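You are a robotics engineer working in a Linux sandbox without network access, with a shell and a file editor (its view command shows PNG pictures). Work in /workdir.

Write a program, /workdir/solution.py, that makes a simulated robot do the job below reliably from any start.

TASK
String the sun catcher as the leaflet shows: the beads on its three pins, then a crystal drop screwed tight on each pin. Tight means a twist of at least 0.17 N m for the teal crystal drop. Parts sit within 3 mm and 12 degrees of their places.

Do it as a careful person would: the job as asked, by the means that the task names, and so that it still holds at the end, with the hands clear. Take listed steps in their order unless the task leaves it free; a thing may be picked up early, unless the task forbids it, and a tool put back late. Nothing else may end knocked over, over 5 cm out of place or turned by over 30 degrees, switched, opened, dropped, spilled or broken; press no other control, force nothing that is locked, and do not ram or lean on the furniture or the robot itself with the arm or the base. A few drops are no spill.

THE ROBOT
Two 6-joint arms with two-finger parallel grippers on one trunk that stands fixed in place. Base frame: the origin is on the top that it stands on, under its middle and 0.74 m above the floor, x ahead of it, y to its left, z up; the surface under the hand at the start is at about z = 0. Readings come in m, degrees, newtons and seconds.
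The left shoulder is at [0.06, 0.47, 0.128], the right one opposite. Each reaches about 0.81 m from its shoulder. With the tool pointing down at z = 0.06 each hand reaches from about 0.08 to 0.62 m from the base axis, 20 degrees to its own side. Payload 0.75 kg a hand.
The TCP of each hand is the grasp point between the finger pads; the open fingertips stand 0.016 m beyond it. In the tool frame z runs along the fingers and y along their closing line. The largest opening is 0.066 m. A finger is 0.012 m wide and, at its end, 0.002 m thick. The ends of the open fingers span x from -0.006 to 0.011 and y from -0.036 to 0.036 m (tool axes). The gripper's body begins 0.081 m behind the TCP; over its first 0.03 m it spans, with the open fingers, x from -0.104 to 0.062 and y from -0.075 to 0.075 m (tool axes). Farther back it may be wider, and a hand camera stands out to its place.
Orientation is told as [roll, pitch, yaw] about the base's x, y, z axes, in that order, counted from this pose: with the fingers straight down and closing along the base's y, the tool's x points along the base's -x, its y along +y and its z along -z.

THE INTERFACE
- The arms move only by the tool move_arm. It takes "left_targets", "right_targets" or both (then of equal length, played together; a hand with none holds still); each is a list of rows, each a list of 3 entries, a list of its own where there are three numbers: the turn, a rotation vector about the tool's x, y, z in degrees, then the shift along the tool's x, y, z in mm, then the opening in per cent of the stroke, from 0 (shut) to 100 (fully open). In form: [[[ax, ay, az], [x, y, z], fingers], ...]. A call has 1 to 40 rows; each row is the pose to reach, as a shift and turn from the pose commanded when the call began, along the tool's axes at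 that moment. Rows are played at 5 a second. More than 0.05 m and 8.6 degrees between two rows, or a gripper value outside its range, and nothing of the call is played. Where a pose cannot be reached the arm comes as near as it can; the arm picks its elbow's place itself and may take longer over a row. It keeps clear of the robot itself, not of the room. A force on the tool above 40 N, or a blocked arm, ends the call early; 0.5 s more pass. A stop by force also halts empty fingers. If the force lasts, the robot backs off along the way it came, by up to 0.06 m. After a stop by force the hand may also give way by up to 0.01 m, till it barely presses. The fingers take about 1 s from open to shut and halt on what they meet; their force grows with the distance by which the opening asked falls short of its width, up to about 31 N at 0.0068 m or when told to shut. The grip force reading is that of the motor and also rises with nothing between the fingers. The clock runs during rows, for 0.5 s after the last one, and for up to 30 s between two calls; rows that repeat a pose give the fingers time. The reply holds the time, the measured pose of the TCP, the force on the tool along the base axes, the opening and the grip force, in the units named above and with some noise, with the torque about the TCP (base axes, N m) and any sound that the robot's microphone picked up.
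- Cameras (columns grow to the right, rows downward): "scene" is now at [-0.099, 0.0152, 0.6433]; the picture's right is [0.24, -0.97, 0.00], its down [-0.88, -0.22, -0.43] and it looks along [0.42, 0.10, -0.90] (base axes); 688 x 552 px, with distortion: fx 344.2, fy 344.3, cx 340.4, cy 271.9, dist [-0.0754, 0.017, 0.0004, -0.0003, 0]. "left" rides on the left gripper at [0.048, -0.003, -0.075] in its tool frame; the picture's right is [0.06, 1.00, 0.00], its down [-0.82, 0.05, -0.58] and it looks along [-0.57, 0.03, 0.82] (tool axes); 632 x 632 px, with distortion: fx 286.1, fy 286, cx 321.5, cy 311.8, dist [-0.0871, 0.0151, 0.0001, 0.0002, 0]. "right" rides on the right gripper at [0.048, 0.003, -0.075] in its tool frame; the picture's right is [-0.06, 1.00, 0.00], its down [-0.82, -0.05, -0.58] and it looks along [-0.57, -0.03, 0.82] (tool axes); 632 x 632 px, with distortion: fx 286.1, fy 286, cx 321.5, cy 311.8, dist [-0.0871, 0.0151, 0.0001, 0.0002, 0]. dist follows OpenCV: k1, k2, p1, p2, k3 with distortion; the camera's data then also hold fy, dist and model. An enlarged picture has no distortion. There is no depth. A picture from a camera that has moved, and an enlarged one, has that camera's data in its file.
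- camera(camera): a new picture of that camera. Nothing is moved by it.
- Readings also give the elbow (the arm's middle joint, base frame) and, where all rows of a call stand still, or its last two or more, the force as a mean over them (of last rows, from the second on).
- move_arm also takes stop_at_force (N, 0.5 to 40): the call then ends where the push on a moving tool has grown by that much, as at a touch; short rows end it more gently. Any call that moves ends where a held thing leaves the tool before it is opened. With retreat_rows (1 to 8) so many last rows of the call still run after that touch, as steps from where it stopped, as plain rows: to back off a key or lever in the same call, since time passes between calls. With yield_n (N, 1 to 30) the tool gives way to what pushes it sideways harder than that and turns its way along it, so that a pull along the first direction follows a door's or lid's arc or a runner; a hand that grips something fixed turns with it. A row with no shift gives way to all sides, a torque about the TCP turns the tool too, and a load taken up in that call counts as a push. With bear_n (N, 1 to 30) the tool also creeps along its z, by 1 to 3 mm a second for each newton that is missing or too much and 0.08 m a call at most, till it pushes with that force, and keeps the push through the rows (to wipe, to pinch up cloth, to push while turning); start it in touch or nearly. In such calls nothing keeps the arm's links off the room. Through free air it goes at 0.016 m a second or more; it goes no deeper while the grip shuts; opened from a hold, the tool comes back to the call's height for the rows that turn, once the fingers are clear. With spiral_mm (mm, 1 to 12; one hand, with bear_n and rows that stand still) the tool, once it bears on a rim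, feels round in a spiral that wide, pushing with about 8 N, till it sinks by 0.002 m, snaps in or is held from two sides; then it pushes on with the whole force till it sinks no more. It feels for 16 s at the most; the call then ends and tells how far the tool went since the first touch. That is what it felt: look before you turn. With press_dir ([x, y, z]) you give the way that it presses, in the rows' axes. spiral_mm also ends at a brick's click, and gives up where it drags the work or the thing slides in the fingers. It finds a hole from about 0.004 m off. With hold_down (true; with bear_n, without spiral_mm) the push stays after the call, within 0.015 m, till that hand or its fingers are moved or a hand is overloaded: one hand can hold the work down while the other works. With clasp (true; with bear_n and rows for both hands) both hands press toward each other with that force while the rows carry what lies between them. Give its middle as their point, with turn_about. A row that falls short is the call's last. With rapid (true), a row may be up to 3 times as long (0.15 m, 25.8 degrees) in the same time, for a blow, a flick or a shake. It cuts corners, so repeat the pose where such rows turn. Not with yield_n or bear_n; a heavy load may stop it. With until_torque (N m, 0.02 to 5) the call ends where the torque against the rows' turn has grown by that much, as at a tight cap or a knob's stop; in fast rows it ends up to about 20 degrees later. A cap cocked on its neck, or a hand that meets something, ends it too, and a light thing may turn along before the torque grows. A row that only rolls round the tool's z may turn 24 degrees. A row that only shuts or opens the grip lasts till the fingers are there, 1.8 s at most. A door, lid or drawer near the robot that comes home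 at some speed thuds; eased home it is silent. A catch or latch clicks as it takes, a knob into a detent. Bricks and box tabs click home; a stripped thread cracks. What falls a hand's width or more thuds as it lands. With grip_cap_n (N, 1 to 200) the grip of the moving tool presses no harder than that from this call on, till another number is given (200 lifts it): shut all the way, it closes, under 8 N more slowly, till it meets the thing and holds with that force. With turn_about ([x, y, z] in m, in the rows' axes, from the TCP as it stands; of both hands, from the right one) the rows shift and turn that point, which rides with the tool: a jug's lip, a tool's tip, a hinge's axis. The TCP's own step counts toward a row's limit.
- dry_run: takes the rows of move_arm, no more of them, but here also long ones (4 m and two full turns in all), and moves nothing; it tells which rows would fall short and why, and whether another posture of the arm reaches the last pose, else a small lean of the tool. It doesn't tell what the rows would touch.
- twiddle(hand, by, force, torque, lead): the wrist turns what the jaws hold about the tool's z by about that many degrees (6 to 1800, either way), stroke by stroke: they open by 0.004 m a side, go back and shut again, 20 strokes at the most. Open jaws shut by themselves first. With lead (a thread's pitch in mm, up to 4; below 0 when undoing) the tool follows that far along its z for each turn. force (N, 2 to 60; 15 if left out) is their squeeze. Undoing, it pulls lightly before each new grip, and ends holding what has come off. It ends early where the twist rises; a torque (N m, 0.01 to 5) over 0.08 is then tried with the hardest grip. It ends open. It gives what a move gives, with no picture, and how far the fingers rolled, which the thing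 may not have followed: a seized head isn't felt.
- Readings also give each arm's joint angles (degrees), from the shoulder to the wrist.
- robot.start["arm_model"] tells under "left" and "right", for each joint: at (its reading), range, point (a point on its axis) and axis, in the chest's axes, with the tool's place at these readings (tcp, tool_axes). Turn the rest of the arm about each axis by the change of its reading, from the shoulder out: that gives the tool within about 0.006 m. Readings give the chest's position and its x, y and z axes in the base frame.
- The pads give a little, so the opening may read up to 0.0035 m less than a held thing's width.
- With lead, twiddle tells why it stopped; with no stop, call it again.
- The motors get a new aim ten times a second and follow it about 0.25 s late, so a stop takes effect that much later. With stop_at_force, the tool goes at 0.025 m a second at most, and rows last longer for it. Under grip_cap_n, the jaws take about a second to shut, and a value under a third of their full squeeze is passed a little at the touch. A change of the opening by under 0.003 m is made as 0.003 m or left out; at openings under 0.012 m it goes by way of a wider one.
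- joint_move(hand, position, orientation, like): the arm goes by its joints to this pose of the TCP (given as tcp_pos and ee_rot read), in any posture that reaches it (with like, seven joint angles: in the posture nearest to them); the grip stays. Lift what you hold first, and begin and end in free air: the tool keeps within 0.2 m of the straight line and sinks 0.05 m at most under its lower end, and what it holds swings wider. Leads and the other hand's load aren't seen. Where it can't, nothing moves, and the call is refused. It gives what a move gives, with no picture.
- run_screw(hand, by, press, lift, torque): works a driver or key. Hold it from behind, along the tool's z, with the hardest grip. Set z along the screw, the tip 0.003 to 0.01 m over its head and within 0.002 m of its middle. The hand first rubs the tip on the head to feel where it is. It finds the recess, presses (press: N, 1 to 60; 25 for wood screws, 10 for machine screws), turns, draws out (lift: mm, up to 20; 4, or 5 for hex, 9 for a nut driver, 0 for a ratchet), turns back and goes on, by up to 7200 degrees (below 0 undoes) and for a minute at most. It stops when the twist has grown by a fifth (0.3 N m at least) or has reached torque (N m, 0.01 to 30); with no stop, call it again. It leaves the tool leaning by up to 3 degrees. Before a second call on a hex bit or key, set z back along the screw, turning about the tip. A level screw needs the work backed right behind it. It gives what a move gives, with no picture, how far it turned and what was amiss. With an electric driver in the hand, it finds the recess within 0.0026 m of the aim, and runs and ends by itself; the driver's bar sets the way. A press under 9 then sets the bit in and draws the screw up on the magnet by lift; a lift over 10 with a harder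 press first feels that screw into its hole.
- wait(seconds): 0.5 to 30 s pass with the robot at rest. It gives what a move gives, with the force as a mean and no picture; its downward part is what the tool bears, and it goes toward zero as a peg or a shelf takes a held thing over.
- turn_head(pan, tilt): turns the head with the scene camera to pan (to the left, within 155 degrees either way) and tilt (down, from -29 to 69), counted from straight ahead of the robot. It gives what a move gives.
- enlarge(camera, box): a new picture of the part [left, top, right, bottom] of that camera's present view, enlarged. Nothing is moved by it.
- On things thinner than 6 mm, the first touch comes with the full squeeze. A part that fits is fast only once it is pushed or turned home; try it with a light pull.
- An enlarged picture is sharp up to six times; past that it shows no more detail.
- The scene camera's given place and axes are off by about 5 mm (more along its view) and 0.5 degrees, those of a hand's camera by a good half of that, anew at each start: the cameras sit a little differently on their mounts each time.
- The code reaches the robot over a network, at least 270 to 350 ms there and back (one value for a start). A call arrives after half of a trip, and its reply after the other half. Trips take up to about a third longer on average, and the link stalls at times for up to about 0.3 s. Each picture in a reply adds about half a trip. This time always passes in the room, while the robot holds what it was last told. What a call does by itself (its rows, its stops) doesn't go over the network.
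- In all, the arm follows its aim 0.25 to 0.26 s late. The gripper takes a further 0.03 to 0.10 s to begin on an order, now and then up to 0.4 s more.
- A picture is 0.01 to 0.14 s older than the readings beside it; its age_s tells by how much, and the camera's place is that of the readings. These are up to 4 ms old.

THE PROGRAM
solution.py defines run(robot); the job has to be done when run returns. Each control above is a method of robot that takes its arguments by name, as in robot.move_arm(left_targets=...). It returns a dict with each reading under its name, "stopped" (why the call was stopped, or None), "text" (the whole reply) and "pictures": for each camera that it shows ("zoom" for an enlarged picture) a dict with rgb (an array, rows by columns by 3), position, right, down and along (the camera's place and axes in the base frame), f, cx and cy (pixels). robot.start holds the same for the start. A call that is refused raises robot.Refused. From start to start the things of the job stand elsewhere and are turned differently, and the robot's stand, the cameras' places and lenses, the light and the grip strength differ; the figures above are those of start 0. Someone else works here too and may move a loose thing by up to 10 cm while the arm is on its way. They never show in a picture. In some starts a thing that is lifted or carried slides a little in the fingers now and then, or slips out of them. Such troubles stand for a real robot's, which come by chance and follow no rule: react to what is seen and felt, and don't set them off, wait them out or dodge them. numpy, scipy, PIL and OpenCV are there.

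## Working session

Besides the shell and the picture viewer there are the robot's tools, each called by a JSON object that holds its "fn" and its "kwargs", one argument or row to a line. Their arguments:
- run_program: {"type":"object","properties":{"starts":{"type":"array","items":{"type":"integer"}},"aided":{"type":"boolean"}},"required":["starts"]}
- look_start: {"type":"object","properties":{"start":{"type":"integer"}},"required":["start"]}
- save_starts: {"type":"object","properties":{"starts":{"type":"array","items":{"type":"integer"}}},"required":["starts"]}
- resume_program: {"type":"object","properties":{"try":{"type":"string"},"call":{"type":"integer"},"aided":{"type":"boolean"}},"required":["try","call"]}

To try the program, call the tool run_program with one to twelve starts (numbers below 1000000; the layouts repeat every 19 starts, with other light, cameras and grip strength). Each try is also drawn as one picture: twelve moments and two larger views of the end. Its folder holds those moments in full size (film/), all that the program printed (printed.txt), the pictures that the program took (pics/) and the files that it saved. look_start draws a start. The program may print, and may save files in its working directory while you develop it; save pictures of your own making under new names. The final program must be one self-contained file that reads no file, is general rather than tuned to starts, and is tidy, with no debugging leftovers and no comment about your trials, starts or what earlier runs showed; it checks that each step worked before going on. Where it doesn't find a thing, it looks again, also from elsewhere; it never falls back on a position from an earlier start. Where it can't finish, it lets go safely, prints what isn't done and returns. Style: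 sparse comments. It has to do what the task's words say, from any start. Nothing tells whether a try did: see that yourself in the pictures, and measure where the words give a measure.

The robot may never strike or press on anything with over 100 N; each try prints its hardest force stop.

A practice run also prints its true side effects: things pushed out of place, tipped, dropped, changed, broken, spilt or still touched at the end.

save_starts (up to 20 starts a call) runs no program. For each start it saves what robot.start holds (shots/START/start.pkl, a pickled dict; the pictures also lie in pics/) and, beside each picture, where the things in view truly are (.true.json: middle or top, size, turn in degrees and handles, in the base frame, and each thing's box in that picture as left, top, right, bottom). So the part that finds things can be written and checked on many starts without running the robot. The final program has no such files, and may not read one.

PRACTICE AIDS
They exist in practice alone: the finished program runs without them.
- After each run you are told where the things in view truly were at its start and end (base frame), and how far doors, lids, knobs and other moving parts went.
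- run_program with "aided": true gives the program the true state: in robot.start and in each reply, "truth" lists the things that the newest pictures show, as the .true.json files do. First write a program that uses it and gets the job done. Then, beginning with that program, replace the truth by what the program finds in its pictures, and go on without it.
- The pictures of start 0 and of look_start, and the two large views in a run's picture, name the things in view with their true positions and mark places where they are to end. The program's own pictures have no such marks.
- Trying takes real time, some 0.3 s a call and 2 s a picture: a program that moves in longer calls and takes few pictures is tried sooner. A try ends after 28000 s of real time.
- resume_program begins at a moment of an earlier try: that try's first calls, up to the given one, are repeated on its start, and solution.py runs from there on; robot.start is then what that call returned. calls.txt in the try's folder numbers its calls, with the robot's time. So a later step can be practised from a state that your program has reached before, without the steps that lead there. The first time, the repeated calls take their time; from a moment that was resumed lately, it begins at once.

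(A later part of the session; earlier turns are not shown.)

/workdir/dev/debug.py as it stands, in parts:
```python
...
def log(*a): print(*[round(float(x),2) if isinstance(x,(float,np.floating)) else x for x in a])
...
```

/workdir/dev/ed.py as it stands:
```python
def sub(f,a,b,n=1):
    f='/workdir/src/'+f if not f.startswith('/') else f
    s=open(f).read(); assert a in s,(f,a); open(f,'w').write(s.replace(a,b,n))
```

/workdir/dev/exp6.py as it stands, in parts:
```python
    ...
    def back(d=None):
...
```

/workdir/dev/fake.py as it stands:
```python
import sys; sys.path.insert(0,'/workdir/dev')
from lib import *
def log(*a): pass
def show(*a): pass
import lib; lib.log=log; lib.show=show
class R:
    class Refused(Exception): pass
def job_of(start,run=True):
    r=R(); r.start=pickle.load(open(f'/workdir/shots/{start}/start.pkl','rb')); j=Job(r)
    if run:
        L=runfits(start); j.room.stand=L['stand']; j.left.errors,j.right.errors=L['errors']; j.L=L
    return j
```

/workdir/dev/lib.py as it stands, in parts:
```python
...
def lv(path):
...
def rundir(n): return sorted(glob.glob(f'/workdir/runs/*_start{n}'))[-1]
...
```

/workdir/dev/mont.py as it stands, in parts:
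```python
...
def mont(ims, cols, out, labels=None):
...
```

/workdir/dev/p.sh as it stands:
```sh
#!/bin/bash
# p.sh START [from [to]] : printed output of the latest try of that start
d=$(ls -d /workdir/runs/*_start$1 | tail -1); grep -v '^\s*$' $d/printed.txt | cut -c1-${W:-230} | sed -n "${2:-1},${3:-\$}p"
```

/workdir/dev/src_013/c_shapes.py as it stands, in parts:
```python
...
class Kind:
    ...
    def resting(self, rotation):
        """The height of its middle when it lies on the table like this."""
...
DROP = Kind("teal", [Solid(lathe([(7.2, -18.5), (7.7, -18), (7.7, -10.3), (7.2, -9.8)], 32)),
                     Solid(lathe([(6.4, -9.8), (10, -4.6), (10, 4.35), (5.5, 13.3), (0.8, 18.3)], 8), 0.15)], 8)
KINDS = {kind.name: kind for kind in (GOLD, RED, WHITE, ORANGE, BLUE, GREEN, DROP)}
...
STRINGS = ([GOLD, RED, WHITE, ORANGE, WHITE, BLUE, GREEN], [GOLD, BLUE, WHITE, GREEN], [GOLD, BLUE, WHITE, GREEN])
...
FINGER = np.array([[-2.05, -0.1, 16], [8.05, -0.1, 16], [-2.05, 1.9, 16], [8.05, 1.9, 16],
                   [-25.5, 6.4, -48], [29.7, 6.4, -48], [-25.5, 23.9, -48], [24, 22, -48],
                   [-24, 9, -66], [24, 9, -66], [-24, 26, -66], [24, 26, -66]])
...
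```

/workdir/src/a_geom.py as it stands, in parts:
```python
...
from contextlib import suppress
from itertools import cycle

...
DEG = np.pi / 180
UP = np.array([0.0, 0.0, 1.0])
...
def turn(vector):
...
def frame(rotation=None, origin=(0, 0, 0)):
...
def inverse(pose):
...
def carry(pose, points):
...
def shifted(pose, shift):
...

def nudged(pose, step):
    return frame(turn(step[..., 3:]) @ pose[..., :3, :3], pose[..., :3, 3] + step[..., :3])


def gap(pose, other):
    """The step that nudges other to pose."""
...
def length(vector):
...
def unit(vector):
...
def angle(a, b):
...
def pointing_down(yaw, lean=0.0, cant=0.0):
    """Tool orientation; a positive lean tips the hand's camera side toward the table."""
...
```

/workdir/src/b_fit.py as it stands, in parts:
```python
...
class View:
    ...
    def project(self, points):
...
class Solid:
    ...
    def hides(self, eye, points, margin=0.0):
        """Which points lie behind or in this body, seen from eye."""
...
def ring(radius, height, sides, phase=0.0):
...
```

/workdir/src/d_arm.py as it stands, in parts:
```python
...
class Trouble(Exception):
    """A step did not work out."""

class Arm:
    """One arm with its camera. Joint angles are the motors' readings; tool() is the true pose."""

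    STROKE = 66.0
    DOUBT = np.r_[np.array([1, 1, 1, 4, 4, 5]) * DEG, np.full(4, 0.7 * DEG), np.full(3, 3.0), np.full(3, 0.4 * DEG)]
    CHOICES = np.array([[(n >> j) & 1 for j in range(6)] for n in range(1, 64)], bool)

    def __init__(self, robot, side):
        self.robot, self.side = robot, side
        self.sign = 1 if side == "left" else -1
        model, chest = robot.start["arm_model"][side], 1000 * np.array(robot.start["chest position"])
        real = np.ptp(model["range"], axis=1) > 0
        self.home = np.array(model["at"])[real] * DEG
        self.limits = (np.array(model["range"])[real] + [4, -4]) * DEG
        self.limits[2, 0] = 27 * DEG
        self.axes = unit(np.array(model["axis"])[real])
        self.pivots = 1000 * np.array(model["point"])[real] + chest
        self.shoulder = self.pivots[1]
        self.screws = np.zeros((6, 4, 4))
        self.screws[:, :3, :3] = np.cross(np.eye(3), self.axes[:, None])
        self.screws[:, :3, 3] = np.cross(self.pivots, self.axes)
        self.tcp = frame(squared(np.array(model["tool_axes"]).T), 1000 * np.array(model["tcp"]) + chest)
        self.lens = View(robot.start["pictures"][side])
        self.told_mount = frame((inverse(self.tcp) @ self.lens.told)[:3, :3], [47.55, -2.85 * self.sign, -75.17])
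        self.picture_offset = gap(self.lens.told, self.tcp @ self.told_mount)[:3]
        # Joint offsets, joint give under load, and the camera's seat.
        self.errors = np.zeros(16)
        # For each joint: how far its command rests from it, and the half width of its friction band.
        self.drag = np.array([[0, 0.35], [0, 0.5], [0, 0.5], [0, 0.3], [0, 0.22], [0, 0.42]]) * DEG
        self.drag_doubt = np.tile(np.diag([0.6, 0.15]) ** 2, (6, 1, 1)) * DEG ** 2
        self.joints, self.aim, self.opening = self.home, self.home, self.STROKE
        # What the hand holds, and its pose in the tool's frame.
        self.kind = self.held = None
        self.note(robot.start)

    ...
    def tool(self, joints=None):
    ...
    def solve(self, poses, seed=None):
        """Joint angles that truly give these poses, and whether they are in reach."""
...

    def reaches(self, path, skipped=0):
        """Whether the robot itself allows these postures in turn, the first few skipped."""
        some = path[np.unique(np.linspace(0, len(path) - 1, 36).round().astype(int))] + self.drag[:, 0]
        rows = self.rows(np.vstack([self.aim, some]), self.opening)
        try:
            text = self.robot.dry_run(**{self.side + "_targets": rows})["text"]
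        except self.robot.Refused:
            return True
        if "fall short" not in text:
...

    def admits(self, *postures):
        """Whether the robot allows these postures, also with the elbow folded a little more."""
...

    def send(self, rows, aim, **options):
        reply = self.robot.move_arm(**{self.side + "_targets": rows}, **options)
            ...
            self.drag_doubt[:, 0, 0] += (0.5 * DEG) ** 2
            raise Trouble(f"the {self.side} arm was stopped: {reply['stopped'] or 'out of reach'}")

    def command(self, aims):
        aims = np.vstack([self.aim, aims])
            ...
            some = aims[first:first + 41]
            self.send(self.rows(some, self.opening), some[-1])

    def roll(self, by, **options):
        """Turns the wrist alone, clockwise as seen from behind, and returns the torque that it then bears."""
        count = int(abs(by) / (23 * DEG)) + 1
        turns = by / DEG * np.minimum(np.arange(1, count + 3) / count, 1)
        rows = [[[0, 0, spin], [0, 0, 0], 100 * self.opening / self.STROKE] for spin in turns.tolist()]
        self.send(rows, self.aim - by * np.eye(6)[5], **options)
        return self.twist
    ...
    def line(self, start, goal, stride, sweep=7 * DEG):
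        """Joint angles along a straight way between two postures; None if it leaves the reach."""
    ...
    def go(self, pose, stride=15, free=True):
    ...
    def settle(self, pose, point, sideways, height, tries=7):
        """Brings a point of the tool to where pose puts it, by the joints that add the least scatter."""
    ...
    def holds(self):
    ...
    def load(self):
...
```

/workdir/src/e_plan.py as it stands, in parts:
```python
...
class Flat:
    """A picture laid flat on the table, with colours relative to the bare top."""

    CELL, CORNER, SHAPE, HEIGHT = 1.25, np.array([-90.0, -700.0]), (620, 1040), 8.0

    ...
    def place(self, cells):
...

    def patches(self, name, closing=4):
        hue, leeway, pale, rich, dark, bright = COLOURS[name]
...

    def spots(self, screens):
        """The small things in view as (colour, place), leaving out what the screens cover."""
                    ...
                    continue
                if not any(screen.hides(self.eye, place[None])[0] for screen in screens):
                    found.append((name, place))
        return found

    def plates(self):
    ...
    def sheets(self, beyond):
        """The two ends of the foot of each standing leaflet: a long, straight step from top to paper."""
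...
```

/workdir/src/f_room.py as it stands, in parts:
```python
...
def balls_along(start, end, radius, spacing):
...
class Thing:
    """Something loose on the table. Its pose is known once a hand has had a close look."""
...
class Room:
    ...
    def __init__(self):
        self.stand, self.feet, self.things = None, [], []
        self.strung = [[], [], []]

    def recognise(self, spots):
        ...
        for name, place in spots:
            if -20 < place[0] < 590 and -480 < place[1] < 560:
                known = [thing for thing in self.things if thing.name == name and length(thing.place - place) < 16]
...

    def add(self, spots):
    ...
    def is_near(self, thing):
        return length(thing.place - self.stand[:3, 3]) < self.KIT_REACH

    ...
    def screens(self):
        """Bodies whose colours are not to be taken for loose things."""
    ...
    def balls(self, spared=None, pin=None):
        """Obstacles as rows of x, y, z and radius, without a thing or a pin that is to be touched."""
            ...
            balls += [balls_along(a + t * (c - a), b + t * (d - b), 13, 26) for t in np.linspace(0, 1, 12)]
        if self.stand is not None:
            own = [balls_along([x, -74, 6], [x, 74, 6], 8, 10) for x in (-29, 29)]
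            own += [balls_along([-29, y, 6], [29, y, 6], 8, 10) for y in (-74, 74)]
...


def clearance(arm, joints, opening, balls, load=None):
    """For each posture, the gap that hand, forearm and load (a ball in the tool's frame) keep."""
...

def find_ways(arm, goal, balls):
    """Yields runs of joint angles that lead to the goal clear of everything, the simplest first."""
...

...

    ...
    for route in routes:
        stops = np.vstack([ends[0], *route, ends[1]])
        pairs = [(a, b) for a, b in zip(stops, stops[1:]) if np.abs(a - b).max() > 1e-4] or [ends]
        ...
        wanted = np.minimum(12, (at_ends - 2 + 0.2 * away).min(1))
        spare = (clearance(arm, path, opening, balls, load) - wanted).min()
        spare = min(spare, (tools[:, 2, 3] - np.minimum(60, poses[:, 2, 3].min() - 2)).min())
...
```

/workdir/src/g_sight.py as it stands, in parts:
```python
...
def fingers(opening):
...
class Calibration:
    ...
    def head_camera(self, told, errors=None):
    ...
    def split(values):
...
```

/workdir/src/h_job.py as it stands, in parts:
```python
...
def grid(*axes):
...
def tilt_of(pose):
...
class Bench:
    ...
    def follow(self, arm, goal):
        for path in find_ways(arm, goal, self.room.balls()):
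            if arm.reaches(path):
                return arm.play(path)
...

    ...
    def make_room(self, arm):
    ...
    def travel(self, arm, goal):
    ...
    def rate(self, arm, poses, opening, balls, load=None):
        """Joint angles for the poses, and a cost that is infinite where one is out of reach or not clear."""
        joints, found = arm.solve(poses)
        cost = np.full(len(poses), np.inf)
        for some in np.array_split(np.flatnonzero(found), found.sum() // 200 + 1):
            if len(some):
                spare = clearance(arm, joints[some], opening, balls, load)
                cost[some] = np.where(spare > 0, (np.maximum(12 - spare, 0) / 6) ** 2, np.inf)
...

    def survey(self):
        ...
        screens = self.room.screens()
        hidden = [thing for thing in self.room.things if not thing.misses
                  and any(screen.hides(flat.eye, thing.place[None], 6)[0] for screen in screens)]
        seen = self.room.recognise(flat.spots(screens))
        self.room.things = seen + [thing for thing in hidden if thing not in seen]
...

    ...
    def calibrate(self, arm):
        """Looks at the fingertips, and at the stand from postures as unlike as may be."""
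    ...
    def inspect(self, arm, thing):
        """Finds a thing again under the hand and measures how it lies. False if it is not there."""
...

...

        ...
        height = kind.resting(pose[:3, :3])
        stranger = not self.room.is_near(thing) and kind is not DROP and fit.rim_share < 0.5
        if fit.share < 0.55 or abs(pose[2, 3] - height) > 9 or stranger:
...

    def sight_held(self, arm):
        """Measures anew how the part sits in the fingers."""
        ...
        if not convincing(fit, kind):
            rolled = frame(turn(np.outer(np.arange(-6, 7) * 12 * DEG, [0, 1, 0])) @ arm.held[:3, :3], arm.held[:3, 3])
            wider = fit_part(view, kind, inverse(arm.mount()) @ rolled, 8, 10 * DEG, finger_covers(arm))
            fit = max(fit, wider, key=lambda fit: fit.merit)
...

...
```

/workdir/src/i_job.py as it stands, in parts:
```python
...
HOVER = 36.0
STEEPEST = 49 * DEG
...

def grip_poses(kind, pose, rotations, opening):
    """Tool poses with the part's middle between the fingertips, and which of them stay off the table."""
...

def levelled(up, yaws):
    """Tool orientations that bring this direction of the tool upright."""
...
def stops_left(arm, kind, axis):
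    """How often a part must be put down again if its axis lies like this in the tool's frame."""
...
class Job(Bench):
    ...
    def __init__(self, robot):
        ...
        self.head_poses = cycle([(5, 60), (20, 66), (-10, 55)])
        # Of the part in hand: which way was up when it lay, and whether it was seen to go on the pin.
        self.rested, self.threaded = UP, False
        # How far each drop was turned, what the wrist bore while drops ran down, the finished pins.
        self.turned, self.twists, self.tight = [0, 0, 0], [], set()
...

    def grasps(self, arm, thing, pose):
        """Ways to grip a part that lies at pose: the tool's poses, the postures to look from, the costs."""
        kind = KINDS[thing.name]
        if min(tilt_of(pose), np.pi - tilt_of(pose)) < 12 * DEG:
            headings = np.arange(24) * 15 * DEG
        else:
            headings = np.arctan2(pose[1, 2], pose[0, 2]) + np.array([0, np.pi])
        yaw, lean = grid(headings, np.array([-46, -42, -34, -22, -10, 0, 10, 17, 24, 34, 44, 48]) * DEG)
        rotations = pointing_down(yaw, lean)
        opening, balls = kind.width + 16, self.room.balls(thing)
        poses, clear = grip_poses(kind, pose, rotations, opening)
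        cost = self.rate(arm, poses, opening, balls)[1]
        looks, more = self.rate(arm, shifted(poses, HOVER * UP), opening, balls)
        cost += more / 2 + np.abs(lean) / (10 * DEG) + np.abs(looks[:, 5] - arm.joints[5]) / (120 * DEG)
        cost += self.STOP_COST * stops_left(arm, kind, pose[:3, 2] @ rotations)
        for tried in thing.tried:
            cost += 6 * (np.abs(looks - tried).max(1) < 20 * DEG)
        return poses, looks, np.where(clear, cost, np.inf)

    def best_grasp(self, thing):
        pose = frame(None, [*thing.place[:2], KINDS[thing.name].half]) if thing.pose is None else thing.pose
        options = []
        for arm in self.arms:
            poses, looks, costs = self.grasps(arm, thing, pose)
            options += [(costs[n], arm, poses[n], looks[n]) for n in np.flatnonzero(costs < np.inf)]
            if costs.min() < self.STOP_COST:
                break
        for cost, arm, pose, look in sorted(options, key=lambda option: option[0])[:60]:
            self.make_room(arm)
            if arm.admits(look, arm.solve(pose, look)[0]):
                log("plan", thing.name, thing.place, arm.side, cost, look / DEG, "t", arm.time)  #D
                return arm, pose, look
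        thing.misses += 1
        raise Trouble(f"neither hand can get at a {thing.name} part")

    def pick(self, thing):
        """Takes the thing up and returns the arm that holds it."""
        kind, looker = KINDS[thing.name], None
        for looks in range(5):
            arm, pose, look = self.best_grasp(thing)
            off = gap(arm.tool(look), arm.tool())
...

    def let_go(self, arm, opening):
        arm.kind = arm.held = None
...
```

```bash
cd /workdir/dev && python3 - <<'EOF'
from ed import sub
sub('e_plan.py','''    def spots(self, screens):''','''    def edged(self, hull):
        """Whether a patch has an edge all round, which a patch of sunlight lacks."""
        rim = cv2.polylines(np.zeros(self.SHAPE, np.uint8), [hull[:, ::-1].copy()], True, 1)
        return np.percentile(self.edginess[rim > 0], 15) > 0.025

    def spots(self, screens):''')
sub('e_plan.py','''                if not any(screen.hides(self.eye, place[None])[0] for screen in screens):
                    found.append((name, place))
        return found
''','''                if not self.covered(place, screens) and (name != "white" or self.edged(hull)):
                    found.append((name, place))
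        return found

    def jars(self, screens):
        """Where coloured things stand that are too broad to be parts."""
        mask = (self.shown & (np.abs(self.colour) > 0.28) & (self.light > -1)).astype(np.uint8)
        mask = cv2.morphologyEx(mask, cv2.MORPH_CLOSE, np.ones((5, 5)))
        mask = cv2.morphologyEx(mask, cv2.MORPH_OPEN, cv2.getStructuringElement(cv2.MORPH_ELLIPSE, (23, 23)))
        found = []
        for outline in cv2.findContours(mask, cv2.RETR_EXTERNAL, cv2.CHAIN_APPROX_NONE)[0]:
            places = self.place(outline[:, 0, ::-1])
            front = places[length(places - self.eye).argmin()]
            if cv2.contourArea(outline) < 6000 and not self.covered(places.mean(0), screens):
                found.append(front + 28 * unit((front - self.eye) * [1, 1, 0]))
        return found
''')
sub('e_plan.py','''    def patches(self, name''','''    def covered(self, place, screens, margin=0):
        return any(screen.hides(self.eye, place[None], margin)[0] for screen in screens)

    def patches(self, name''')
sub('h_job.py','''        hidden = [thing for thing in self.room.things if not thing.misses
                  and any(screen.hides(flat.eye, thing.place[None], 6)[0] for screen in screens)]
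''','''        self.room.jars = flat.jars(screens)
        hidden = [thing for thing in self.room.things if not thing.misses and flat.covered(thing.place, screens, 6)]
''')
sub('f_room.py','self.stand, self.feet, self.things = None, [], []','self.stand, self.feet, self.jars, self.things = None, [], [], []')
sub('f_room.py','''        if self.stand is not None:
            own =''','''        balls += [balls_along(jar, jar + 62 * UP, 40, 20) for jar in self.jars]
        if self.stand is not None:
            own =''')
EOF
cat > t_jar.py <<'EOF'
from fake import *
ims=[]
for s in (2,3,4,6,7,9,10,11,12,14,16,18):
    j=job_of(s); f=sorted(glob.glob(rundir(s)+'/pics/*scene.png'),key=lambda f:int(f.split('/')[-1].split('_')[0]))[2]; v=lv(f); cam=j.calibration.head_camera(v.told,j.L['head']); fl=Flat(v,cam)
    j.room.feet=fl.sheets(j.room.stand[0,3]+50); J=fl.jars(j.room.screens()); print(s,j.room.stand[:2,3].round(),[tuple(p[:2].round()) for p in J])
    im=v.rgb[:,:,::-1].copy()
    for p in J: cv2.polylines(im,[v.project(carry(inverse(cam),ring(33,0,16)+p*[1,1,0])).round().astype(np.int32)],True,(0,0,255))
    ims.append(im[40:330,100:688])
mont(ims[::2]+ims[7:8]+ims[-1:],2,'/workdir/view/a.png')
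EOF
python3 t_jar.py | sed 's/np.float64//g'
```

```text
2 [281.  59.] [((670.0), (378.0)), ((654.0), (462.0)), ((350.0), (-675.0))]
3 [285.  59.] [((671.0), (379.0)), ((654.0), (465.0))]
4 [281.  62.] [((673.0), (373.0)), ((653.0), (466.0))]
6 [290.  62.] [((664.0), (466.0))]
7 [288.  61.] [((675.0), (375.0)), ((654.0), (467.0))]
9 [284.  60.] [((653.0), (463.0))]
10 [285.  61.] [((680.0), (373.0)), ((659.0), (465.0))]
11 [234.  60.] [((674.0), (402.0)), ((601.0), (469.0))]
12 [284.  68.] [((674.0), (381.0)), ((656.0), (469.0))]
14 [283.  63.] [((670.0), (381.0)), ((653.0), (469.0))]
16 [234.  63.] [((677.0), (411.0)), ((606.0), (468.0))]
18 [285. 154.] [((663.0), (550.0))]
```

View /workdir/view/a.png

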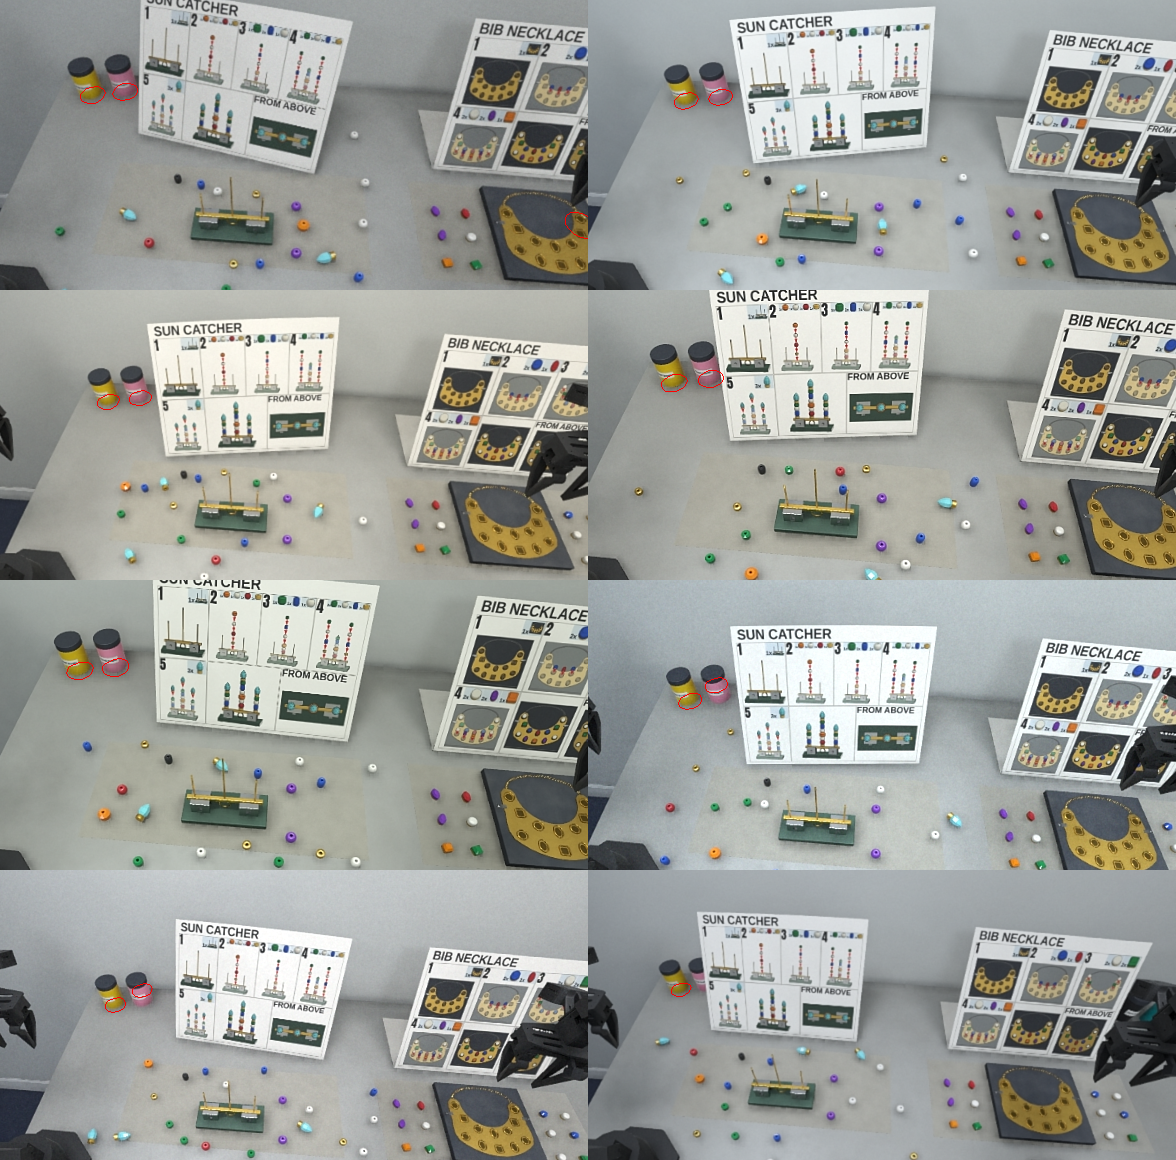

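```bash
cd /workdir && W=420 dev/p.sh 16 | grep -B4 -A2 -m3 "left arm has no clear" | grep -vE "head sh|stand change"; W=600 dev/p.sh 9 | grep -A3 "get at a gold" | grep map;  W=600 dev/p.sh 10 | grep -A3 "get at a gold" | grep map; W=100 dev/p.sh 9 | grep -A5 "get at a gold" | grep plan; W=100 dev/p.sh 10 | grep -A5 "get at a gold" | grep plan
```

```text
 off [-0.4 -0.2 -6. ] [-0.7  1.   0. ]
  # 92 top green sh 0.96 rim 0.32 m 1.41 n 533 [ 1.2 -0.1  0.5] [-0.   3.4 -4.9]
 top [-1.   0.7 -0.5] 6.04
plan gold [491.5 317.1   8. ] left 1.85 [ 14.6  21.9  94.4  12.3  58.3 112.8] t 624.6
Trouble: the left arm has no clear way.
map [233.5  61. ] teal:277,-239 teal:95,272 teal:95,-67 red:307,-414 orange:189,-354 green:190,-411 green:96,64 blue:128,367 purple:308,-351 purple:293,-62 purple:251,-355 purple:186,-63 gold:491,317 white:252,-416 white:242,-191 black:342,192
plan gold [491.5 317.1   8. ] left 3.66 [14.6 28.8 82.9 11.3 72.8 54.7] t 631.2
Trouble: the left arm has no clear way.
--
 take True [ 2.7  0.3 13.4] t 649.1
  # 96 gold sh 1.00 rim 1.00 m 1.74 n 250 [ 0.1 -0.2  0.3] [ 0.1 -0.1 -0. ]
 held [ 2.8  0.1 13.8] [10.1 -0.1] width 15.0
approach 2 -60.0 0.17 t 652.5
Trouble: the left arm has no clear way.
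put gold True [400. 330.  10.] 1.04 [ 15.6   8.5 115.   14.3  53.5  96.9]
  # 97 gold sh 1.00 rim 1.00 m 1.73 n 248 [ 0. -0.  0.] [-0.  0.  0.]
map [281.   58.5] teal:485,-178 teal:351,341 teal:173,386 red:352,-418 orange:234,-357 green:389,3 green:235,-414 blue:386,139 purple:352,-354 purple:340,-64 purple:295,-358 purple:233,-65 gold:389,94 white:403,-152 white:298,-419 black:391,189
map [289.1  61.9] teal:350,-190 teal:181,-44 teal:75,116 red:361,-414 orange:244,-353 green:403,135 green:244,-410 blue:409,-255 purple:362,-351 purple:349,-61 purple:305,-354 purple:241,-62 gold:420,-27 white:306,-416 white:303,-228 black:399,193
plan gold [388.8  93.6   8. ] left 0.06 [48.8 33.7 73.8 -0.4 71.8  4.5] t 623.2
plan gold [420.1 -27.1   8. ] left 1.02 [52.2 54.4 36.1  5.5 81.2 -7. ] t 570.4
```

```bash
cd /workdir/dev && cat > t_way.py <<'EOF'
from fake import *
s=16; j=job_of(s); f=sorted(glob.glob(rundir(s)+'/pics/*scene.png'),key=lambda f:int(f.split('/')[-1].split('_')[0]))[2]; v=lv(f); cam=j.calibration.head_camera(v.told,j.L['head']); fl=Flat(v,cam)
j.room.feet=fl.sheets(j.room.stand[0,3]+50); j.room.jars=fl.jars(j.room.screens()); print(j.room.feet); j.room.strung=[list(STRINGS[0]),list(STRINGS[1]),[]]
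l=j.left; l.opening=l.width=32; balls=j.room.balls()
a=[f for f in j.L['fits'] if f['n']==92][0]['joints']; goal=np.array([14.6,21.9,94.4,12.3,58.3,112.8])*DEG
l.joints=a; print(l.tool(a)[:3,3],a/DEG,l.tool(goal)[:3],clearance(l,np.array([a,goal]),32,balls))
for z in (110,160,215,250):
    p=l.tool(goal); q,ok=l.solve(shifted(p,(z-p[2,3])*UP),goal); path=l.line(goal,q,15,3.5*DEG); print(z,ok,None if path is None else clearance(l,path,32,balls).round())
print(len(list(find_ways(l,goal,balls))))
EOF
python3 t_way.py
```

```text
[array([[ 443.88, -169.72,    0.  ],
       [ 398.96,  258.07,    0.  ]]), array([[ 435.7 , -675.97,    0.  ],
       [ 431.15, -372.22,    0.  ]])]
[234.6  118.87 151.  ] [ 63.22   7.27  95.66   2.39  75.84 121.43] [[  0.26  -0.96   0.05 491.51]
 [ -0.95  -0.26  -0.17 324.47]
 [  0.17  -0.    -0.98  54.01]] [18.81  4.4 ]
110 True [-2. -4. -3. -5.]
160 True [-2. -3. -4. -5. -4. -3. -1.  0.]
215 True [-2. -4. -3. -6. -2. -3.  1.  2. 10. 14. 23.]
250 True [-2. -3. -3. -5. -1. -4.  2.  1.  9. 11. 18. 29. 32. 35.]
0
```

```bash
cd /workdir && python3 - <<'EOF'
import glob,re,numpy as np
for d in sorted(glob.glob('runs/017_*')):
    L=open(d+'/printed.txt').read().split('\n'); prev=None; n=0; offs=[]; retry=0
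    for i,l in enumerate(L):
        if l.startswith(' take'): prev=None
        if l.startswith(' held'):
            v=np.array(re.findall(r'-?\d+\.?\d*',l),float)
            if prev is not None and (np.abs(v[:3]-prev[:3]).max()>1.2 or np.abs(v[3:5]-prev[3:5]).max()>4): print(d[5:],i,prev[:5],v[:5],L[i-2][:50])
            prev=v
    print(d[5:],'tips',sum(l.startswith(' tip') for l in L),'approach',sum(l.startswith('approach') for l in L),'puts',sum(l.startswith('put') for l in L),'unsettled',sum(l.startswith(' settled False') for l in L),'takeFalse',sum(l.startswith(' take False') for l in L))
EOF
```

```text
017_start10 23 [ 1.9 -0.2 11.9  0.3  0.4] [ 1.9 -0.2 13.6  0.4  0. ] approach 0 -60.0 0.17 t 98.8
017_start10 44 [ 1.1 -0.1 13.9  1.   0.5] [ 1.8 -0.1 12.1  2.2  0.4] approach 0 -60.0 0.17 t 148.4
017_start10 216 [ 2.1 -0.  12.4  0.  -1.2] [ 2.6 -0.1 11.1  1.4 -1.2]  tip [289.6 117.4 112.7] [0.4 0.6 0.5]
017_start10 354 [ 1.9  0.1 12.6 -0.1 -0.4] [ 2.4  0.  11.3  1.5 -0.2] put white True [130.  30.  10.] 2.92 [ 83.2  33.9 
017_start10 386 [ 3.7 -0.  10.3 -0.8  0.3] [ 3.6 -0.1 12.7 -0.8  0. ] approach 2 -60.0 0.18 t 891.0
017_start10 486 [ 2.8 -0.1 11.8 41.   0. ] [ 1.1 -0.1 13.5 41.1  0.5] put teal True [130.  60.  10.] 2.59 [ 60.1   8.7 1
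017_start10 578 [ 0.  -0.1  6.3 -0.3  0.2] [-0.  -0.1  7.5 -0.3  0.1]  off [ 0.3 -1.   3.5] [ 1.5 -3.4  1. ]
017_start10 tips 23 approach 18 puts 6 unsettled 7 takeFalse 2
017_start11 49 [ 2.3 -0.  12.8  1.9  0.6] [ 2.9 -0.1 11.2  3.1  0.8] approach 0 -60.0 0.17 t 149.1
017_start11 186 [ 1.8 -0.  14.7 29.1 -1.8] [ 2.3  0.  14.8 20.4 -2.1] put gold True [100. 120.  10.] 1.29 [ 66.    5.8 1
017_start11 380 [ 1.6  0.  12.6 -1.1 -0.1] [ 2.3 -0.  10.9  0.6 -0. ] approach 2 -60.0 0.29 t 935.1
017_start11 599 [ -5.3   0.1  17.  -41.5   2.9] [ -3.7   0.1  20.3 -57.2   1.6] put teal True [400. 330.  10.] 2.41 [ 47.8  20.3 1
017_start11 tips 17 approach 16 puts 10 unsettled 1 takeFalse 3
017_start12 22 [ 2.2  0.  13.5  0.4  0.4] [ 2.1  0.  15.   0.4 -0.1] approach 0 -60.0 0.17 t 101.5
017_start12 62 [ 1.5 -0.  13.9 -0.6 -0. ] [ 2.1  0.  12.3  0.6 -0.7]  off [-0.1  0.7  3.2] [ 0.5 -1.  -0.1]
017_start12 107 [ 2.1 -0.  10.2 -0.1 -0.2] [ 2.  -0.  11.5 -0.1 -0.2] approach 0 -60.0 0.17 t 248.4
017_start12 324 [ 1.7  0.2 10.8  0.4  0.5] [ 1.   0.2 14.9 -1.7 -0. ] put white True [130.  30.  10.] 3.24 [80.5 33.6 73
017_start12 tips 23 approach 18 puts 11 unsettled 0 takeFalse 3
017_start14 218 [ 2.3  0.2 10.   1.4 -0.6] [ 1.6  0.1 11.7 -0.  -0.6] put white True [160.   0.  10.] 3.29 [77.1 30.6 79
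017_start14 tips 18 approach 18 puts 8 unsettled 4 takeFalse 0
017_start16 tips 17 approach 18 puts 16 unsettled 3 takeFalse 0
017_start18 43 [ 1.5  0.  10.1  1.6  0.4] [ 1.3  0.1 13.4 -0.4 -0.7] approach 0 -60.0 0.17 t 138.0
017_start18 169 [ 1.7  0.  13.1  1.2 -0.4] [ 1.9 -0.  14.3  0.9 -0.2] approach 1 60.0 0.17 t 385.5
017_start18 tips 15 approach 15 puts 2 unsettled 0 takeFalse 0
017_start2 240 [ 2.5 -0.1 11.3  0.3 -0.1] [ 1.9  0.  12.8 -1.3 -0.1] approach 1 60.0 0.17 t 589.6
017_start2 tips 19 approach 17 puts 5 unsettled 4 takeFalse 0
017_start3 43 [ 1.8  0.  13.5 -0.9  0.2] [ 2.4  0.1 11.9  0.4 -0.5] approach 0 -60.0 0.17 t 136.4
017_start3 330 [ 1.5  0.2  9.8  0.5 -0.3] [ 1.6  0.2 12.3 -0.1 -0.1] approach 2 -60.0 0.24 t 798.8
017_start3 tips 19 approach 17 puts 5 unsettled 4 takeFalse 0
017_start4 54 [ 0.7 -0.1 11.1  1.4 -0.4] [ 1.3 -0.2  9.6  3.5 -0.8] approach 0 -60.0 0.17 t 166.4
017_start4 192 [ 2.5 -0.1 10.3  0.1 -0.1] [ 2.5 -0.1 12.4 -0.  -0.2] approach 0 -60.0 0.17 t 417.9
017_start4 313 [ 1.7 -0.2  9.6  0.4 -0.2] [ 1.1 -0.1 11.1 -1.3 -0.9] approach 1 60.0 0.21 t 740.2
017_start4 tips 24 approach 18 puts 10 unsettled 2 takeFalse 1
017_start6 257 [ 1.1 -0.1 10.6  0.8 -0.2] [ 0.5 -0.1 12.  -1.  -0.6] approach 1 60.0 0.19 t 621.6
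017_start6 419 [ 0.2 -0.2  8.  -0.5 -0.8] [ 0.1 -0.1  9.3 -0.7 -0.3] approach 1 60.0 0.17 t 1020.0
017_start6 tips 18 approach 17 puts 8 unsettled 5 takeFalse 0
017_start7 75 [ 2.9  0.1 12.2 -1.1 -0.7] [ 3.7  0.  10.5  0.5 -0.3] approach 0 -60.0 0.17 t 191.7
017_start7 99 [ 3.   0.1 11.1 -0.3 -0.1] [ 3.   0.  14.4 -0.3 -0.1] approach 0 -60.0 0.17 t 239.0
017_start7 tips 20 approach 18 puts 6 unsettled 6 takeFalse 0
017_start9 229 [ 2.5 -0.1 10.4  0.1  0.1] [ 2.  -0.  11.8 -1.6 -0.1] approach 1 60.0 0.18 t 549.6
017_start9 328 [ 1.  -0.  11.9 -1.2 -0.5] [ 1.8 -0.1 10.1  0.5 -0.1] approach 2 -60.0 0.46 t 771.2
017_start9 tips 18 approach 17 puts 4 unsettled 2 takeFalse 2
```

```bash
cd /workdir && for s in 7 10 12; do W=400 dev/p.sh $s | grep -B9 -A2 -m2 "^TWIST" | grep -vE "^  #" | sed -E 's/  # .*//' | cut -c1-250; echo; done
```

```text
2136:0.10 2158:0.12 2180:0.21 
 top [ 6.2  1.1 -0.9] 19.09
0.14 0.18 0.17 0.25 0.22 0.22 
 top [ 6.2  1.  -0.9] 35.99
0.17 0.19 0.25 0.26 0.24 0.20 
 top [ 6.4  1.1 -0.6] 27.08
0.18 0.21 0.21 0.24 0.22 0.23 
 top [ 6.5  1.2 -0.7] 24.24
0.21 0.27 0.21 0.22 0.22 0.24 
TWIST pin 1 0.25 idle 0.08 t 1128.7
 top [ 6.5  1.1 -0.8] 21.44
--
2026:0.05 2048:0.07 2070:0.08 2092:0.09 2114:0.09 2136:0.09 2158:0.09 2180:0.07 2202:0.15 2224:0.25 
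 top [-1.5  0.8 -0.5] 19.82
0.18 0.18 0.20 0.19 0.22 0.24 
 top [-1.4  0.5 -0.5] 40.62
0.19 0.16 0.21 0.21 0.18 0.23 
 top [-1.5  0.6 -0.5] 38.02
0.18 0.20 0.16 0.18 0.07 0.14 
 top [-1.7  0.5 -0.6] 35.81
0.18 0.16 0.16 0.18 0.13 0.16 
TWIST pin 2 0.22 idle 0.08 t 1454.4
 top [-1.7  0.6 -0.6] 33.74

2136:0.11 2158:0.15 2180:0.23 
 top [0.1 0.3 0.1] 34.31
0.13 0.13 0.22 0.20 0.19 0.18 
 top [0.3 0.4 0.4] 11.63
0.22 0.21 0.17 0.16 0.23 0.18 
 top [0.3 0.3 0.2] 4.62
0.24 0.22 0.17 0.14 0.22 0.20 
 top [0.3 0.3 0.2] 1.91
0.17 0.20 0.21 0.21 0.23 0.22 
TWIST pin 1 0.22 idle 0.08 t 1185.9
 top [0.3 0.6 0.3] 44.39
--
2026:0.07 2048:0.06 2070:0.06 2092:0.10 2114:0.11 2136:0.19 
 top [-2.5  0.7 -0.2] 22.1
0.08 0.12 0.13 0.16 0.22 0.23 
 top [-2.4  0.8 -0.1] 38.13
0.19 0.21 0.15 0.23 0.23 0.24 
 top [-2.4  0.8 -0.4] 19.03
0.16 0.22 0.31 0.22 0.10 0.18 
 top [-2.5  0.7 -0.5] 16.19
0.27 0.20 0.23 0.25 0.30 0.23 
TWIST pin 2 0.26 idle 0.07 t 1531.8
 top [-2.1  0.8 -0.1] 6.71

1818:0.09 
 top [-0.4  5.   0. ] 9.65
1872:0.07 1894:0.05 1916:0.11 1938:0.07 1960:0.06 1982:0.10 2004:0.11 2026:0.09 2048:0.06 2070:0.07 2092:0.05 2114:0.07 
 top [-0.3  4.9 -0.5] 29.04
2136:0.08 2158:0.13 2180:0.22 
 top [-0.2  5.  -0.5] 9.06
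0.17 0.15 0.20 0.19 0.24 0.29 
 top [-0.5  5.  -0.5] 25.84
0.26 0.27 0.27 0.32 
TWIST pin 1 0.29 idle 0.08 t 1077.2
 top [-0.6  4.9 -0.7] 15.76
--
1396:0.06 
 top [0.1 0.  0.6] 23.44
1705:0.09 
 top [-0.1 -0.1  0.1] 29.79
1872:0.06 1894:0.07 1916:0.08 1938:0.12 1960:0.11 1982:0.08 2004:0.08 
 top [ 0.1 -0.  -0.3] 1.53
2026:0.11 2048:0.04 2070:0.09 2092:0.09 2114:0.13 2136:0.16 2158:0.19 2180:0.29 
 top [-3.9  0.7 -0.4] 6.46
0.28 0.26 0.25 0.30 
TWIST pin 2 0.27 idle 0.09 t 1540.0
 top [-5.2  0.9 -0.4] 33.2
```

```bash
cd /workdir && cp -r src dev/src_017 && cat > /tmp/e5.py <<'EOF'
import sys; sys.path.insert(0,'/workdir/dev')
from ed import sub
def between(f,a,b,new):
    f='/workdir/src/'+f; s=open(f).read(); i=s.index(a); k=s.index(b,i); open(f,'w').write(s[:i]+new+s[k:])
sub('e_plan.py','np.abs(self.colour) > 0.28','np.abs(self.colour) > 0.22')
sub('e_plan.py','cv2.MORPH_CLOSE, np.ones((5, 5))','cv2.MORPH_CLOSE, np.ones((9, 9))')
sub('e_plan.py','front + 28 * unit','front + 35 * unit')
sub('e_plan.py','(620, 1040)','(620, 1080)')
sub('f_room.py','-480 < place[1] < 560','-480 < place[1] < 630')
sub('f_room.py','''        return length(thing.place - self.stand[:3, 3]) < self.KIT_REACH''','''        """Whether a thing belongs to this kit for sure: farther off lie another kit's stones in like colours."""
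        return thing.name == DROP.name or length(thing.place - self.stand[:3, 3]) < self.KIT_REACH''')
sub('h_job.py','not self.room.is_near(thing) and kind is not DROP and fit','not self.room.is_near(thing) and fit')
sub('a_geom.py','''def nudged(''','''def backed(pose, height):
    """A tool's pose raised by height, and drawn back the way it leans."""
    return shifted(pose, height * (UP - pose[..., :3, 2] * [1, 1, 0]))


def nudged(''')
between('f_room.py','def find_ways','        stops = np.vstack','''def routes(arm, ends, room_at):
    """Yields lists of postures to pass between two ends, the simplest first."""

    def lifted(start, height):
        pose = arm.tool(start)
        inward = unit((arm.shoulder - pose[:3, 3]) * [1, 1, 0])
        tries = shifted(backed(pose, max(height - pose[2, 3], 0)), np.outer([0, 25, 50, 80, 120], inward))
        joints, found = arm.solve(tries, np.tile(start, (5, 1)))
        return joints[found][:1]

    def eased(start):
        joints, found = arm.solve(shifted(backed(arm.tool(start), 35), ring(40, 0, 12)), np.tile(start, (12, 1)))
        return joints[(found * (room_at(joints) + room_at((joints + start) / 2))).argmax()] if found.any() else start

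    def hub(place):
        joints, found = arm.solve(frame(pointing_down(np.arange(12) * 30 * DEG), np.multiply(place, [1, arm.sign, 1])))
        return joints[found][np.argsort(np.abs(joints[found, 5] - ends[:, 5].mean()))[:1]]

    for sidestep in (False, True):
        first, last = map(eased, ends) if sidestep else ends
        yield [first, last]
        for z in (110, 160, 215, 250):
            yield [first, lifted(first, z), lifted(last, z), last]
        for z, (x, y) in product((130, 220), ((170, 230), (170, 90), (260, 300))):
            yield [first, lifted(first, z), hub([x, y, z]), lifted(last, z), last]


def find_ways(arm, goal, balls):
    """Yields runs of joint angles that lead to the goal clear of everything, the simplest first."""
    room_at = partial(clearance, arm, opening=max(arm.opening, arm.width), balls=balls, load=arm.load())
    ends = np.array([arm.joints, goal])
    poses, at_ends, narrow = arm.tool(ends), room_at(ends), []
    for route in routes(arm, ends, room_at):
''')
sub('f_room.py','(clearance(arm, path, opening, balls, load) - wanted)','(room_at(path) - wanted)')
sub('a_geom.py','from itertools import cycle','from functools import partial\nfrom itertools import cycle, product')
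# back off after a bump
sub('d_arm.py','''class Arm:''','''class Bump(Trouble):
    """The arm met something."""


class Arm:''')
sub('d_arm.py','''            raise Trouble(f"the {self.side} arm was stopped: {reply['stopped'] or 'out of reach'}")

    def command(self, aims):''','''            why = reply["stopped"] or "out of reach"
            raise (Bump if "force" in why else Trouble)(f"the {self.side} arm was stopped: {why}")

    def command(self, aims, retreat=True):
        """Aims the motors at these joint angles in turn; after a bump it goes a little way back."""''')
sub('d_arm.py','''            self.send(self.rows(some, self.opening), some[-1])
''','''            try:
                self.send(self.rows(some, self.opening), some[-1])
            except Bump:
                if retreat:
                    reached = first + length(some - self.aim).argmin()
                    self.command(aims[:max(reached, 1)][:-4:-1], False)
                raise
''')
sub('h_job.py','''        cost = np.full(len(poses), np.inf)
''','''        cost, opening = np.full(len(poses), np.inf), np.broadcast_to(opening, len(poses))
''')
sub('h_job.py','joints[some], opening, balls, load)','joints[some], opening[some, None], balls, load)')
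sub('h_job.py','''            rolled = frame(turn(np.outer(np.arange(-6, 7) * 12 * DEG, [0, 1, 0])) @ arm.held[:3, :3], arm.held[:3, 3])
''','''            turns = np.vstack([np.outer(np.arange(-6, 7), [0, 1, 0]), np.outer([-3, -2, -1, 1, 2, 3], arm.rested)])
            rolled = frame(turn(turns * 12 * DEG) @ arm.held[:3, :3], arm.held[:3, 3])
''')
sub('d_arm.py','''        # What the hand holds, and its pose in the tool's frame.
        self.kind = self.held = None
''','''        # What the hand holds, its pose, and which way was up when it lay, in the tool's frame.
        self.kind, self.held, self.rested = None, None, -UP
''')
between('i_job.py','def grip_poses','def levelled','''def grip_choices(kind, pose):
    """Tool orientations for gripping a part that lies at pose, with the opening and a cost for each."""
    leans = np.array([-46, -42, -34, -22, -10, 0, 10, 17, 24, 34, 44, 48]) * DEG
    if min(tilt_of(pose), np.pi - tilt_of(pose)) < 12 * DEG:
        yaw, lean = grid(np.arange(24) * 15 * DEG, leans)
        skew = 0 * yaw
    else:
        # Where the fingers cannot get square across a lying part, they take it askew or by its ends.
        side, skew, lean = grid([0, np.pi], np.array([0, 90, -15, 15, -30, 30, -42, 42]) * DEG, leans)
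        yaw = np.arctan2(pose[1, 2], pose[0, 2]) + side + skew
    endwise = skew > 60 * DEG
    cost = np.abs(lean) / (10 * DEG) + np.where(endwise, 16, np.abs(skew) / DEG)
    return pointing_down(yaw, lean), np.where(endwise, 2 * kind.half, kind.width) + 16, cost


def grip_poses(kind, pose, rotations):
    """Tool poses with the part's middle between the fingertips, and which of them stay off the table."""
    upright_drop = kind is DROP and tilt_of(pose) < 15 * DEG
    ahead, least = (0, 7) if upright_drop else (2, 10.5)
    lowest = kind.resting(pose[:3, :3]) + (rotations[:, 2] @ (FINGER[:2] - [ahead, 0, 0]).T).min(1)
    depth = np.maximum(least, (2 - lowest) / -rotations[:, 2, 2])
    grip = np.c_[np.full_like(depth, ahead), 0 * depth, depth]
    return frame(rotations, pose[:3, 3] - (rotations @ grip[..., None])[..., 0]), depth < 14.5


''')
sub('i_job.py','''        # Of the part in hand: which way was up when it lay, and whether it was seen to go on the pin.
        self.rested, self.threaded = UP, False
''','''        # Whether the last bead was seen to go on its pin.
        self.threaded = False
''')
between('i_job.py','    def grasps(','    def let_go','''    def grasps(self, arm, thing, pose):
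        """Ways to grip a part that lies at pose: the tool's poses, postures to look from, openings and costs."""
        kind, balls = KINDS[thing.name], self.room.balls(thing)
        rotations, openings, cost = grip_choices(kind, pose)
        poses, clear = grip_poses(kind, pose, rotations)
        cost += self.rate(arm, poses, openings, balls)[1]
        looks, more = self.rate(arm, backed(poses, HOVER), openings, balls)
        cost += more / 2 + np.abs(looks[:, 5] - arm.joints[5]) / (120 * DEG)
        cost += self.STOP_COST * stops_left(arm, kind, pose[:3, 2] @ rotations)
        for tried in thing.tried:
            cost += 6 * (np.abs(looks - tried).max(1) < 20 * DEG)
        return poses, looks, openings, np.where(clear, cost, np.inf)

    def best_grasp(self, thing):
        pose = frame(None, [*thing.place[:2], KINDS[thing.name].half]) if thing.pose is None else thing.pose
        options = []
        for arm in self.arms:
            options += [(arm, *option) for option in zip(*self.grasps(arm, thing, pose)) if option[-1] < np.inf]
            if any(option[-1] < self.STOP_COST for option in options):
                break
        for arm, pose, look, opening, cost in sorted(options, key=lambda option: option[-1])[:100]:
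            self.make_room(arm)
            if arm.admits([look, arm.solve(pose, look)[0]], opening):
                log("plan", thing.name, thing.place, arm.side, cost, opening, look / DEG, "t", arm.time)  #D
                return arm, pose, look, opening
        thing.misses += 1
        raise Trouble(f"neither hand can get at a {thing.name} part")

    def pick(self, thing):
        """Takes the thing up and returns the arm that holds it."""
        kind, looker = KINDS[thing.name], None
        for looks in range(6):
            arm, pose, look, opening = self.best_grasp(thing)
            off = gap(arm.tool(look), arm.tool())
            if looker is arm and (looks > 2 or length(off[:3]) < 12 and length(off[3:]) < 25 * DEG):
                break
            if arm not in self.calibrated:
                self.calibrate(arm)
                continue
            arm.opening = opening
            thing.tried.append(look)
            self.travel(arm, look)
            if not self.inspect(arm, thing):
                thing.misses += 1
                raise Trouble(f"a {kind.name} part is not where it was seen")
            thing.tried.pop()
            looker = arm
        else:
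            raise Trouble(f"no grip on a {kind.name} part suits")
        thing.tried.append(look)
        arm.opening, point = opening, carry(inverse(pose), thing.place)
        if length(off[3:]) > 25 * DEG:
            self.travel(arm, look)
        arm.go(backed(pose, 14))
        arm.settle(backed(pose, 12), point, 1.5, 3, 3)
        arm.go(backed(pose, 3))
        ok = arm.settle(pose, point, 0.7 if kind is DROP else 1.2, 0.9, 5)
        held = inverse(arm.tool()) @ thing.pose
        log(" take", ok, held[:3, 3], "t", arm.time)  #D
        held[1, 3] = 0
        arm.grip(0)
        self.room.things.remove(thing)
        arm.kind, arm.held, arm.rested = kind, held, arm.tool()[2, :3]
        arm.go(backed(pose, HOVER))
        self.sight_held(arm)
        return arm

    def put_down(self, arm):
        """Puts the held part on a free spot where the left hand can take it well, upright if may be."""
        kind, balls, opening = arm.kind, self.room.balls(), max(arm.width, arm.kind.width) + 16
        upright = angle(arm.held[:3, 2], -UP) < STEEPEST + 4 * DEG
        x, y = grid(np.arange(100, 420, 30.0), np.arange(-60, 360, 30.0))
        spots = np.c_[x, y, 0 * x + 10]
        room = (length(spots[:, None] - balls[:, :3]) - balls[:, 3]).min(1)
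        detour = length(spots - arm.tool()[:3, 3]) / 150 + np.maximum(length(spots - self.left.shoulder) - 450, 0) / 60
        spot_cost = np.where(room > 28, detour + np.maximum(60 - room, 0) / 10, np.inf)
        spot, yaw = grid(np.argsort(spot_cost)[:70], np.arange(12) * 30 * DEG)

        def placed(spots, yaws):
            axis = arm.held[:3, 2]
            rotations = levelled(axis if upright else unit(arm.rested - axis * (axis @ arm.rested)), yaws)
            height = kind.resting(rotations[0] @ arm.held[:3, :3])
            return frame(rotations, spots * [1, 1, 0] + height * UP - rotations @ arm.held[:3, 3])

        poses = placed(spots[spot], yaw)
        cost = spot_cost[spot] + self.rate(arm, poses, opening, balls)[1]
        hovers, more = self.rate(arm, backed(poses, HOVER), opening, balls)
        cost += more + np.abs(hovers - arm.joints).sum(1) / (200 * DEG)
        for best in np.argsort(cost)[:min(80, np.isfinite(cost).sum())]:
            thing = Thing(kind.name, spots[spot[best]], poses[best] @ arm.held)
            if self.grasps(self.left, thing, thing.pose)[-1].min() < (3 if upright else self.STOP_COST + 6.5):
                break
        else:
            raise Trouble(f"there is no place to put the {kind.name} part")
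        log("put", kind.name, upright, thing.place, cost[best], hovers[best] / DEG)  #D
        self.travel(arm, hovers[best])
        with suppress(Trouble):
            self.sight_held(arm)
        pose = placed(thing.place[None], yaw[best:best + 1])[0]
        if not arm.holds() or length(gap(pose, poses[best])[3:]) > 10 * DEG:
            raise Trouble(f"the {kind.name} part has shifted in the fingers")
        arm.go(backed(pose, 6))
        arm.settle(shifted(pose, 4 * UP), arm.held[:3, 3], 3, 1.5, 3)
        arm.go(shifted(pose, -1.5 * UP), 2, free=False)
        thing.pose = arm.tool() @ arm.held
        thing.place = thing.pose[:3, 3]
        log(" down", thing.place, arm.tool()[:3, 3] - pose[:3, 3], tilt_of(thing.pose) / DEG, arm.force)  #D
        # Barely open at first, so that a part that would roll comes to rest between the fingers.
        self.let_go(arm, arm.width + 5)
        self.room.things.append(thing)
        arm.grip(opening)
        arm.go(backed(pose, HOVER))
        return thing

''')
between('d_arm.py','    def reaches(','        try:','''    def reaches(self, path, opening, skipped=0):
        """Whether the robot itself allows these postures in turn, the first few skipped."""
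        some = path[np.unique(np.linspace(0, len(path) - 1, 36).round().astype(int))] + self.drag[:, 0]
        rows = self.rows(np.vstack([self.aim, some]), opening)
''')
between('d_arm.py','    def admits(','    def send(','''    def admits(self, postures, opening):
        """Whether the robot allows these postures, also with the elbow folded a little more."""
        lead = np.linspace(self.joints, postures[0], 4)[1:-1]
        return self.reaches(np.vstack([lead, postures, np.add(postures, np.eye(6)[2] * DEG)]), opening, len(lead))

''')
sub('h_job.py','if arm.reaches(path):','if arm.reaches(path, arm.opening):')
EOF
python3 /tmp/e5.py && dev/build.sh && cd dev && python3 t_way.py | tail -1 && python3 t_jar.py | sed 's/np.float64//g' | cut -c1-120
```

```text
1838 solution.py
10
2 [281.  59.] [((675.0), (380.0)), ((659.0), (466.0))]
3 [285.  59.] [((675.0), (383.0)), ((659.0), (468.0))]
4 [281.  62.] [((675.0), (380.0)), ((657.0), (470.0))]
6 [290.  62.] [((669.0), (469.0))]
7 [288.  61.] [((679.0), (378.0)), ((660.0), (470.0))]
9 [284.  60.] [((657.0), (467.0))]
10 [285.  61.] [((682.0), (380.0)), ((665.0), (467.0))]
11 [234.  60.] [((677.0), (404.0)), ((605.0), (473.0))]
12 [284.  68.] [((679.0), (384.0)), ((661.0), (472.0))]
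14 [283.  63.] [((675.0), (383.0)), ((659.0), (471.0))]
16 [234.  63.] [((686.0), (401.0)), ((627.0), (388.0)), ((609.0), (474.0))]
18 [285. 154.] [((667.0), (554.0))]
```

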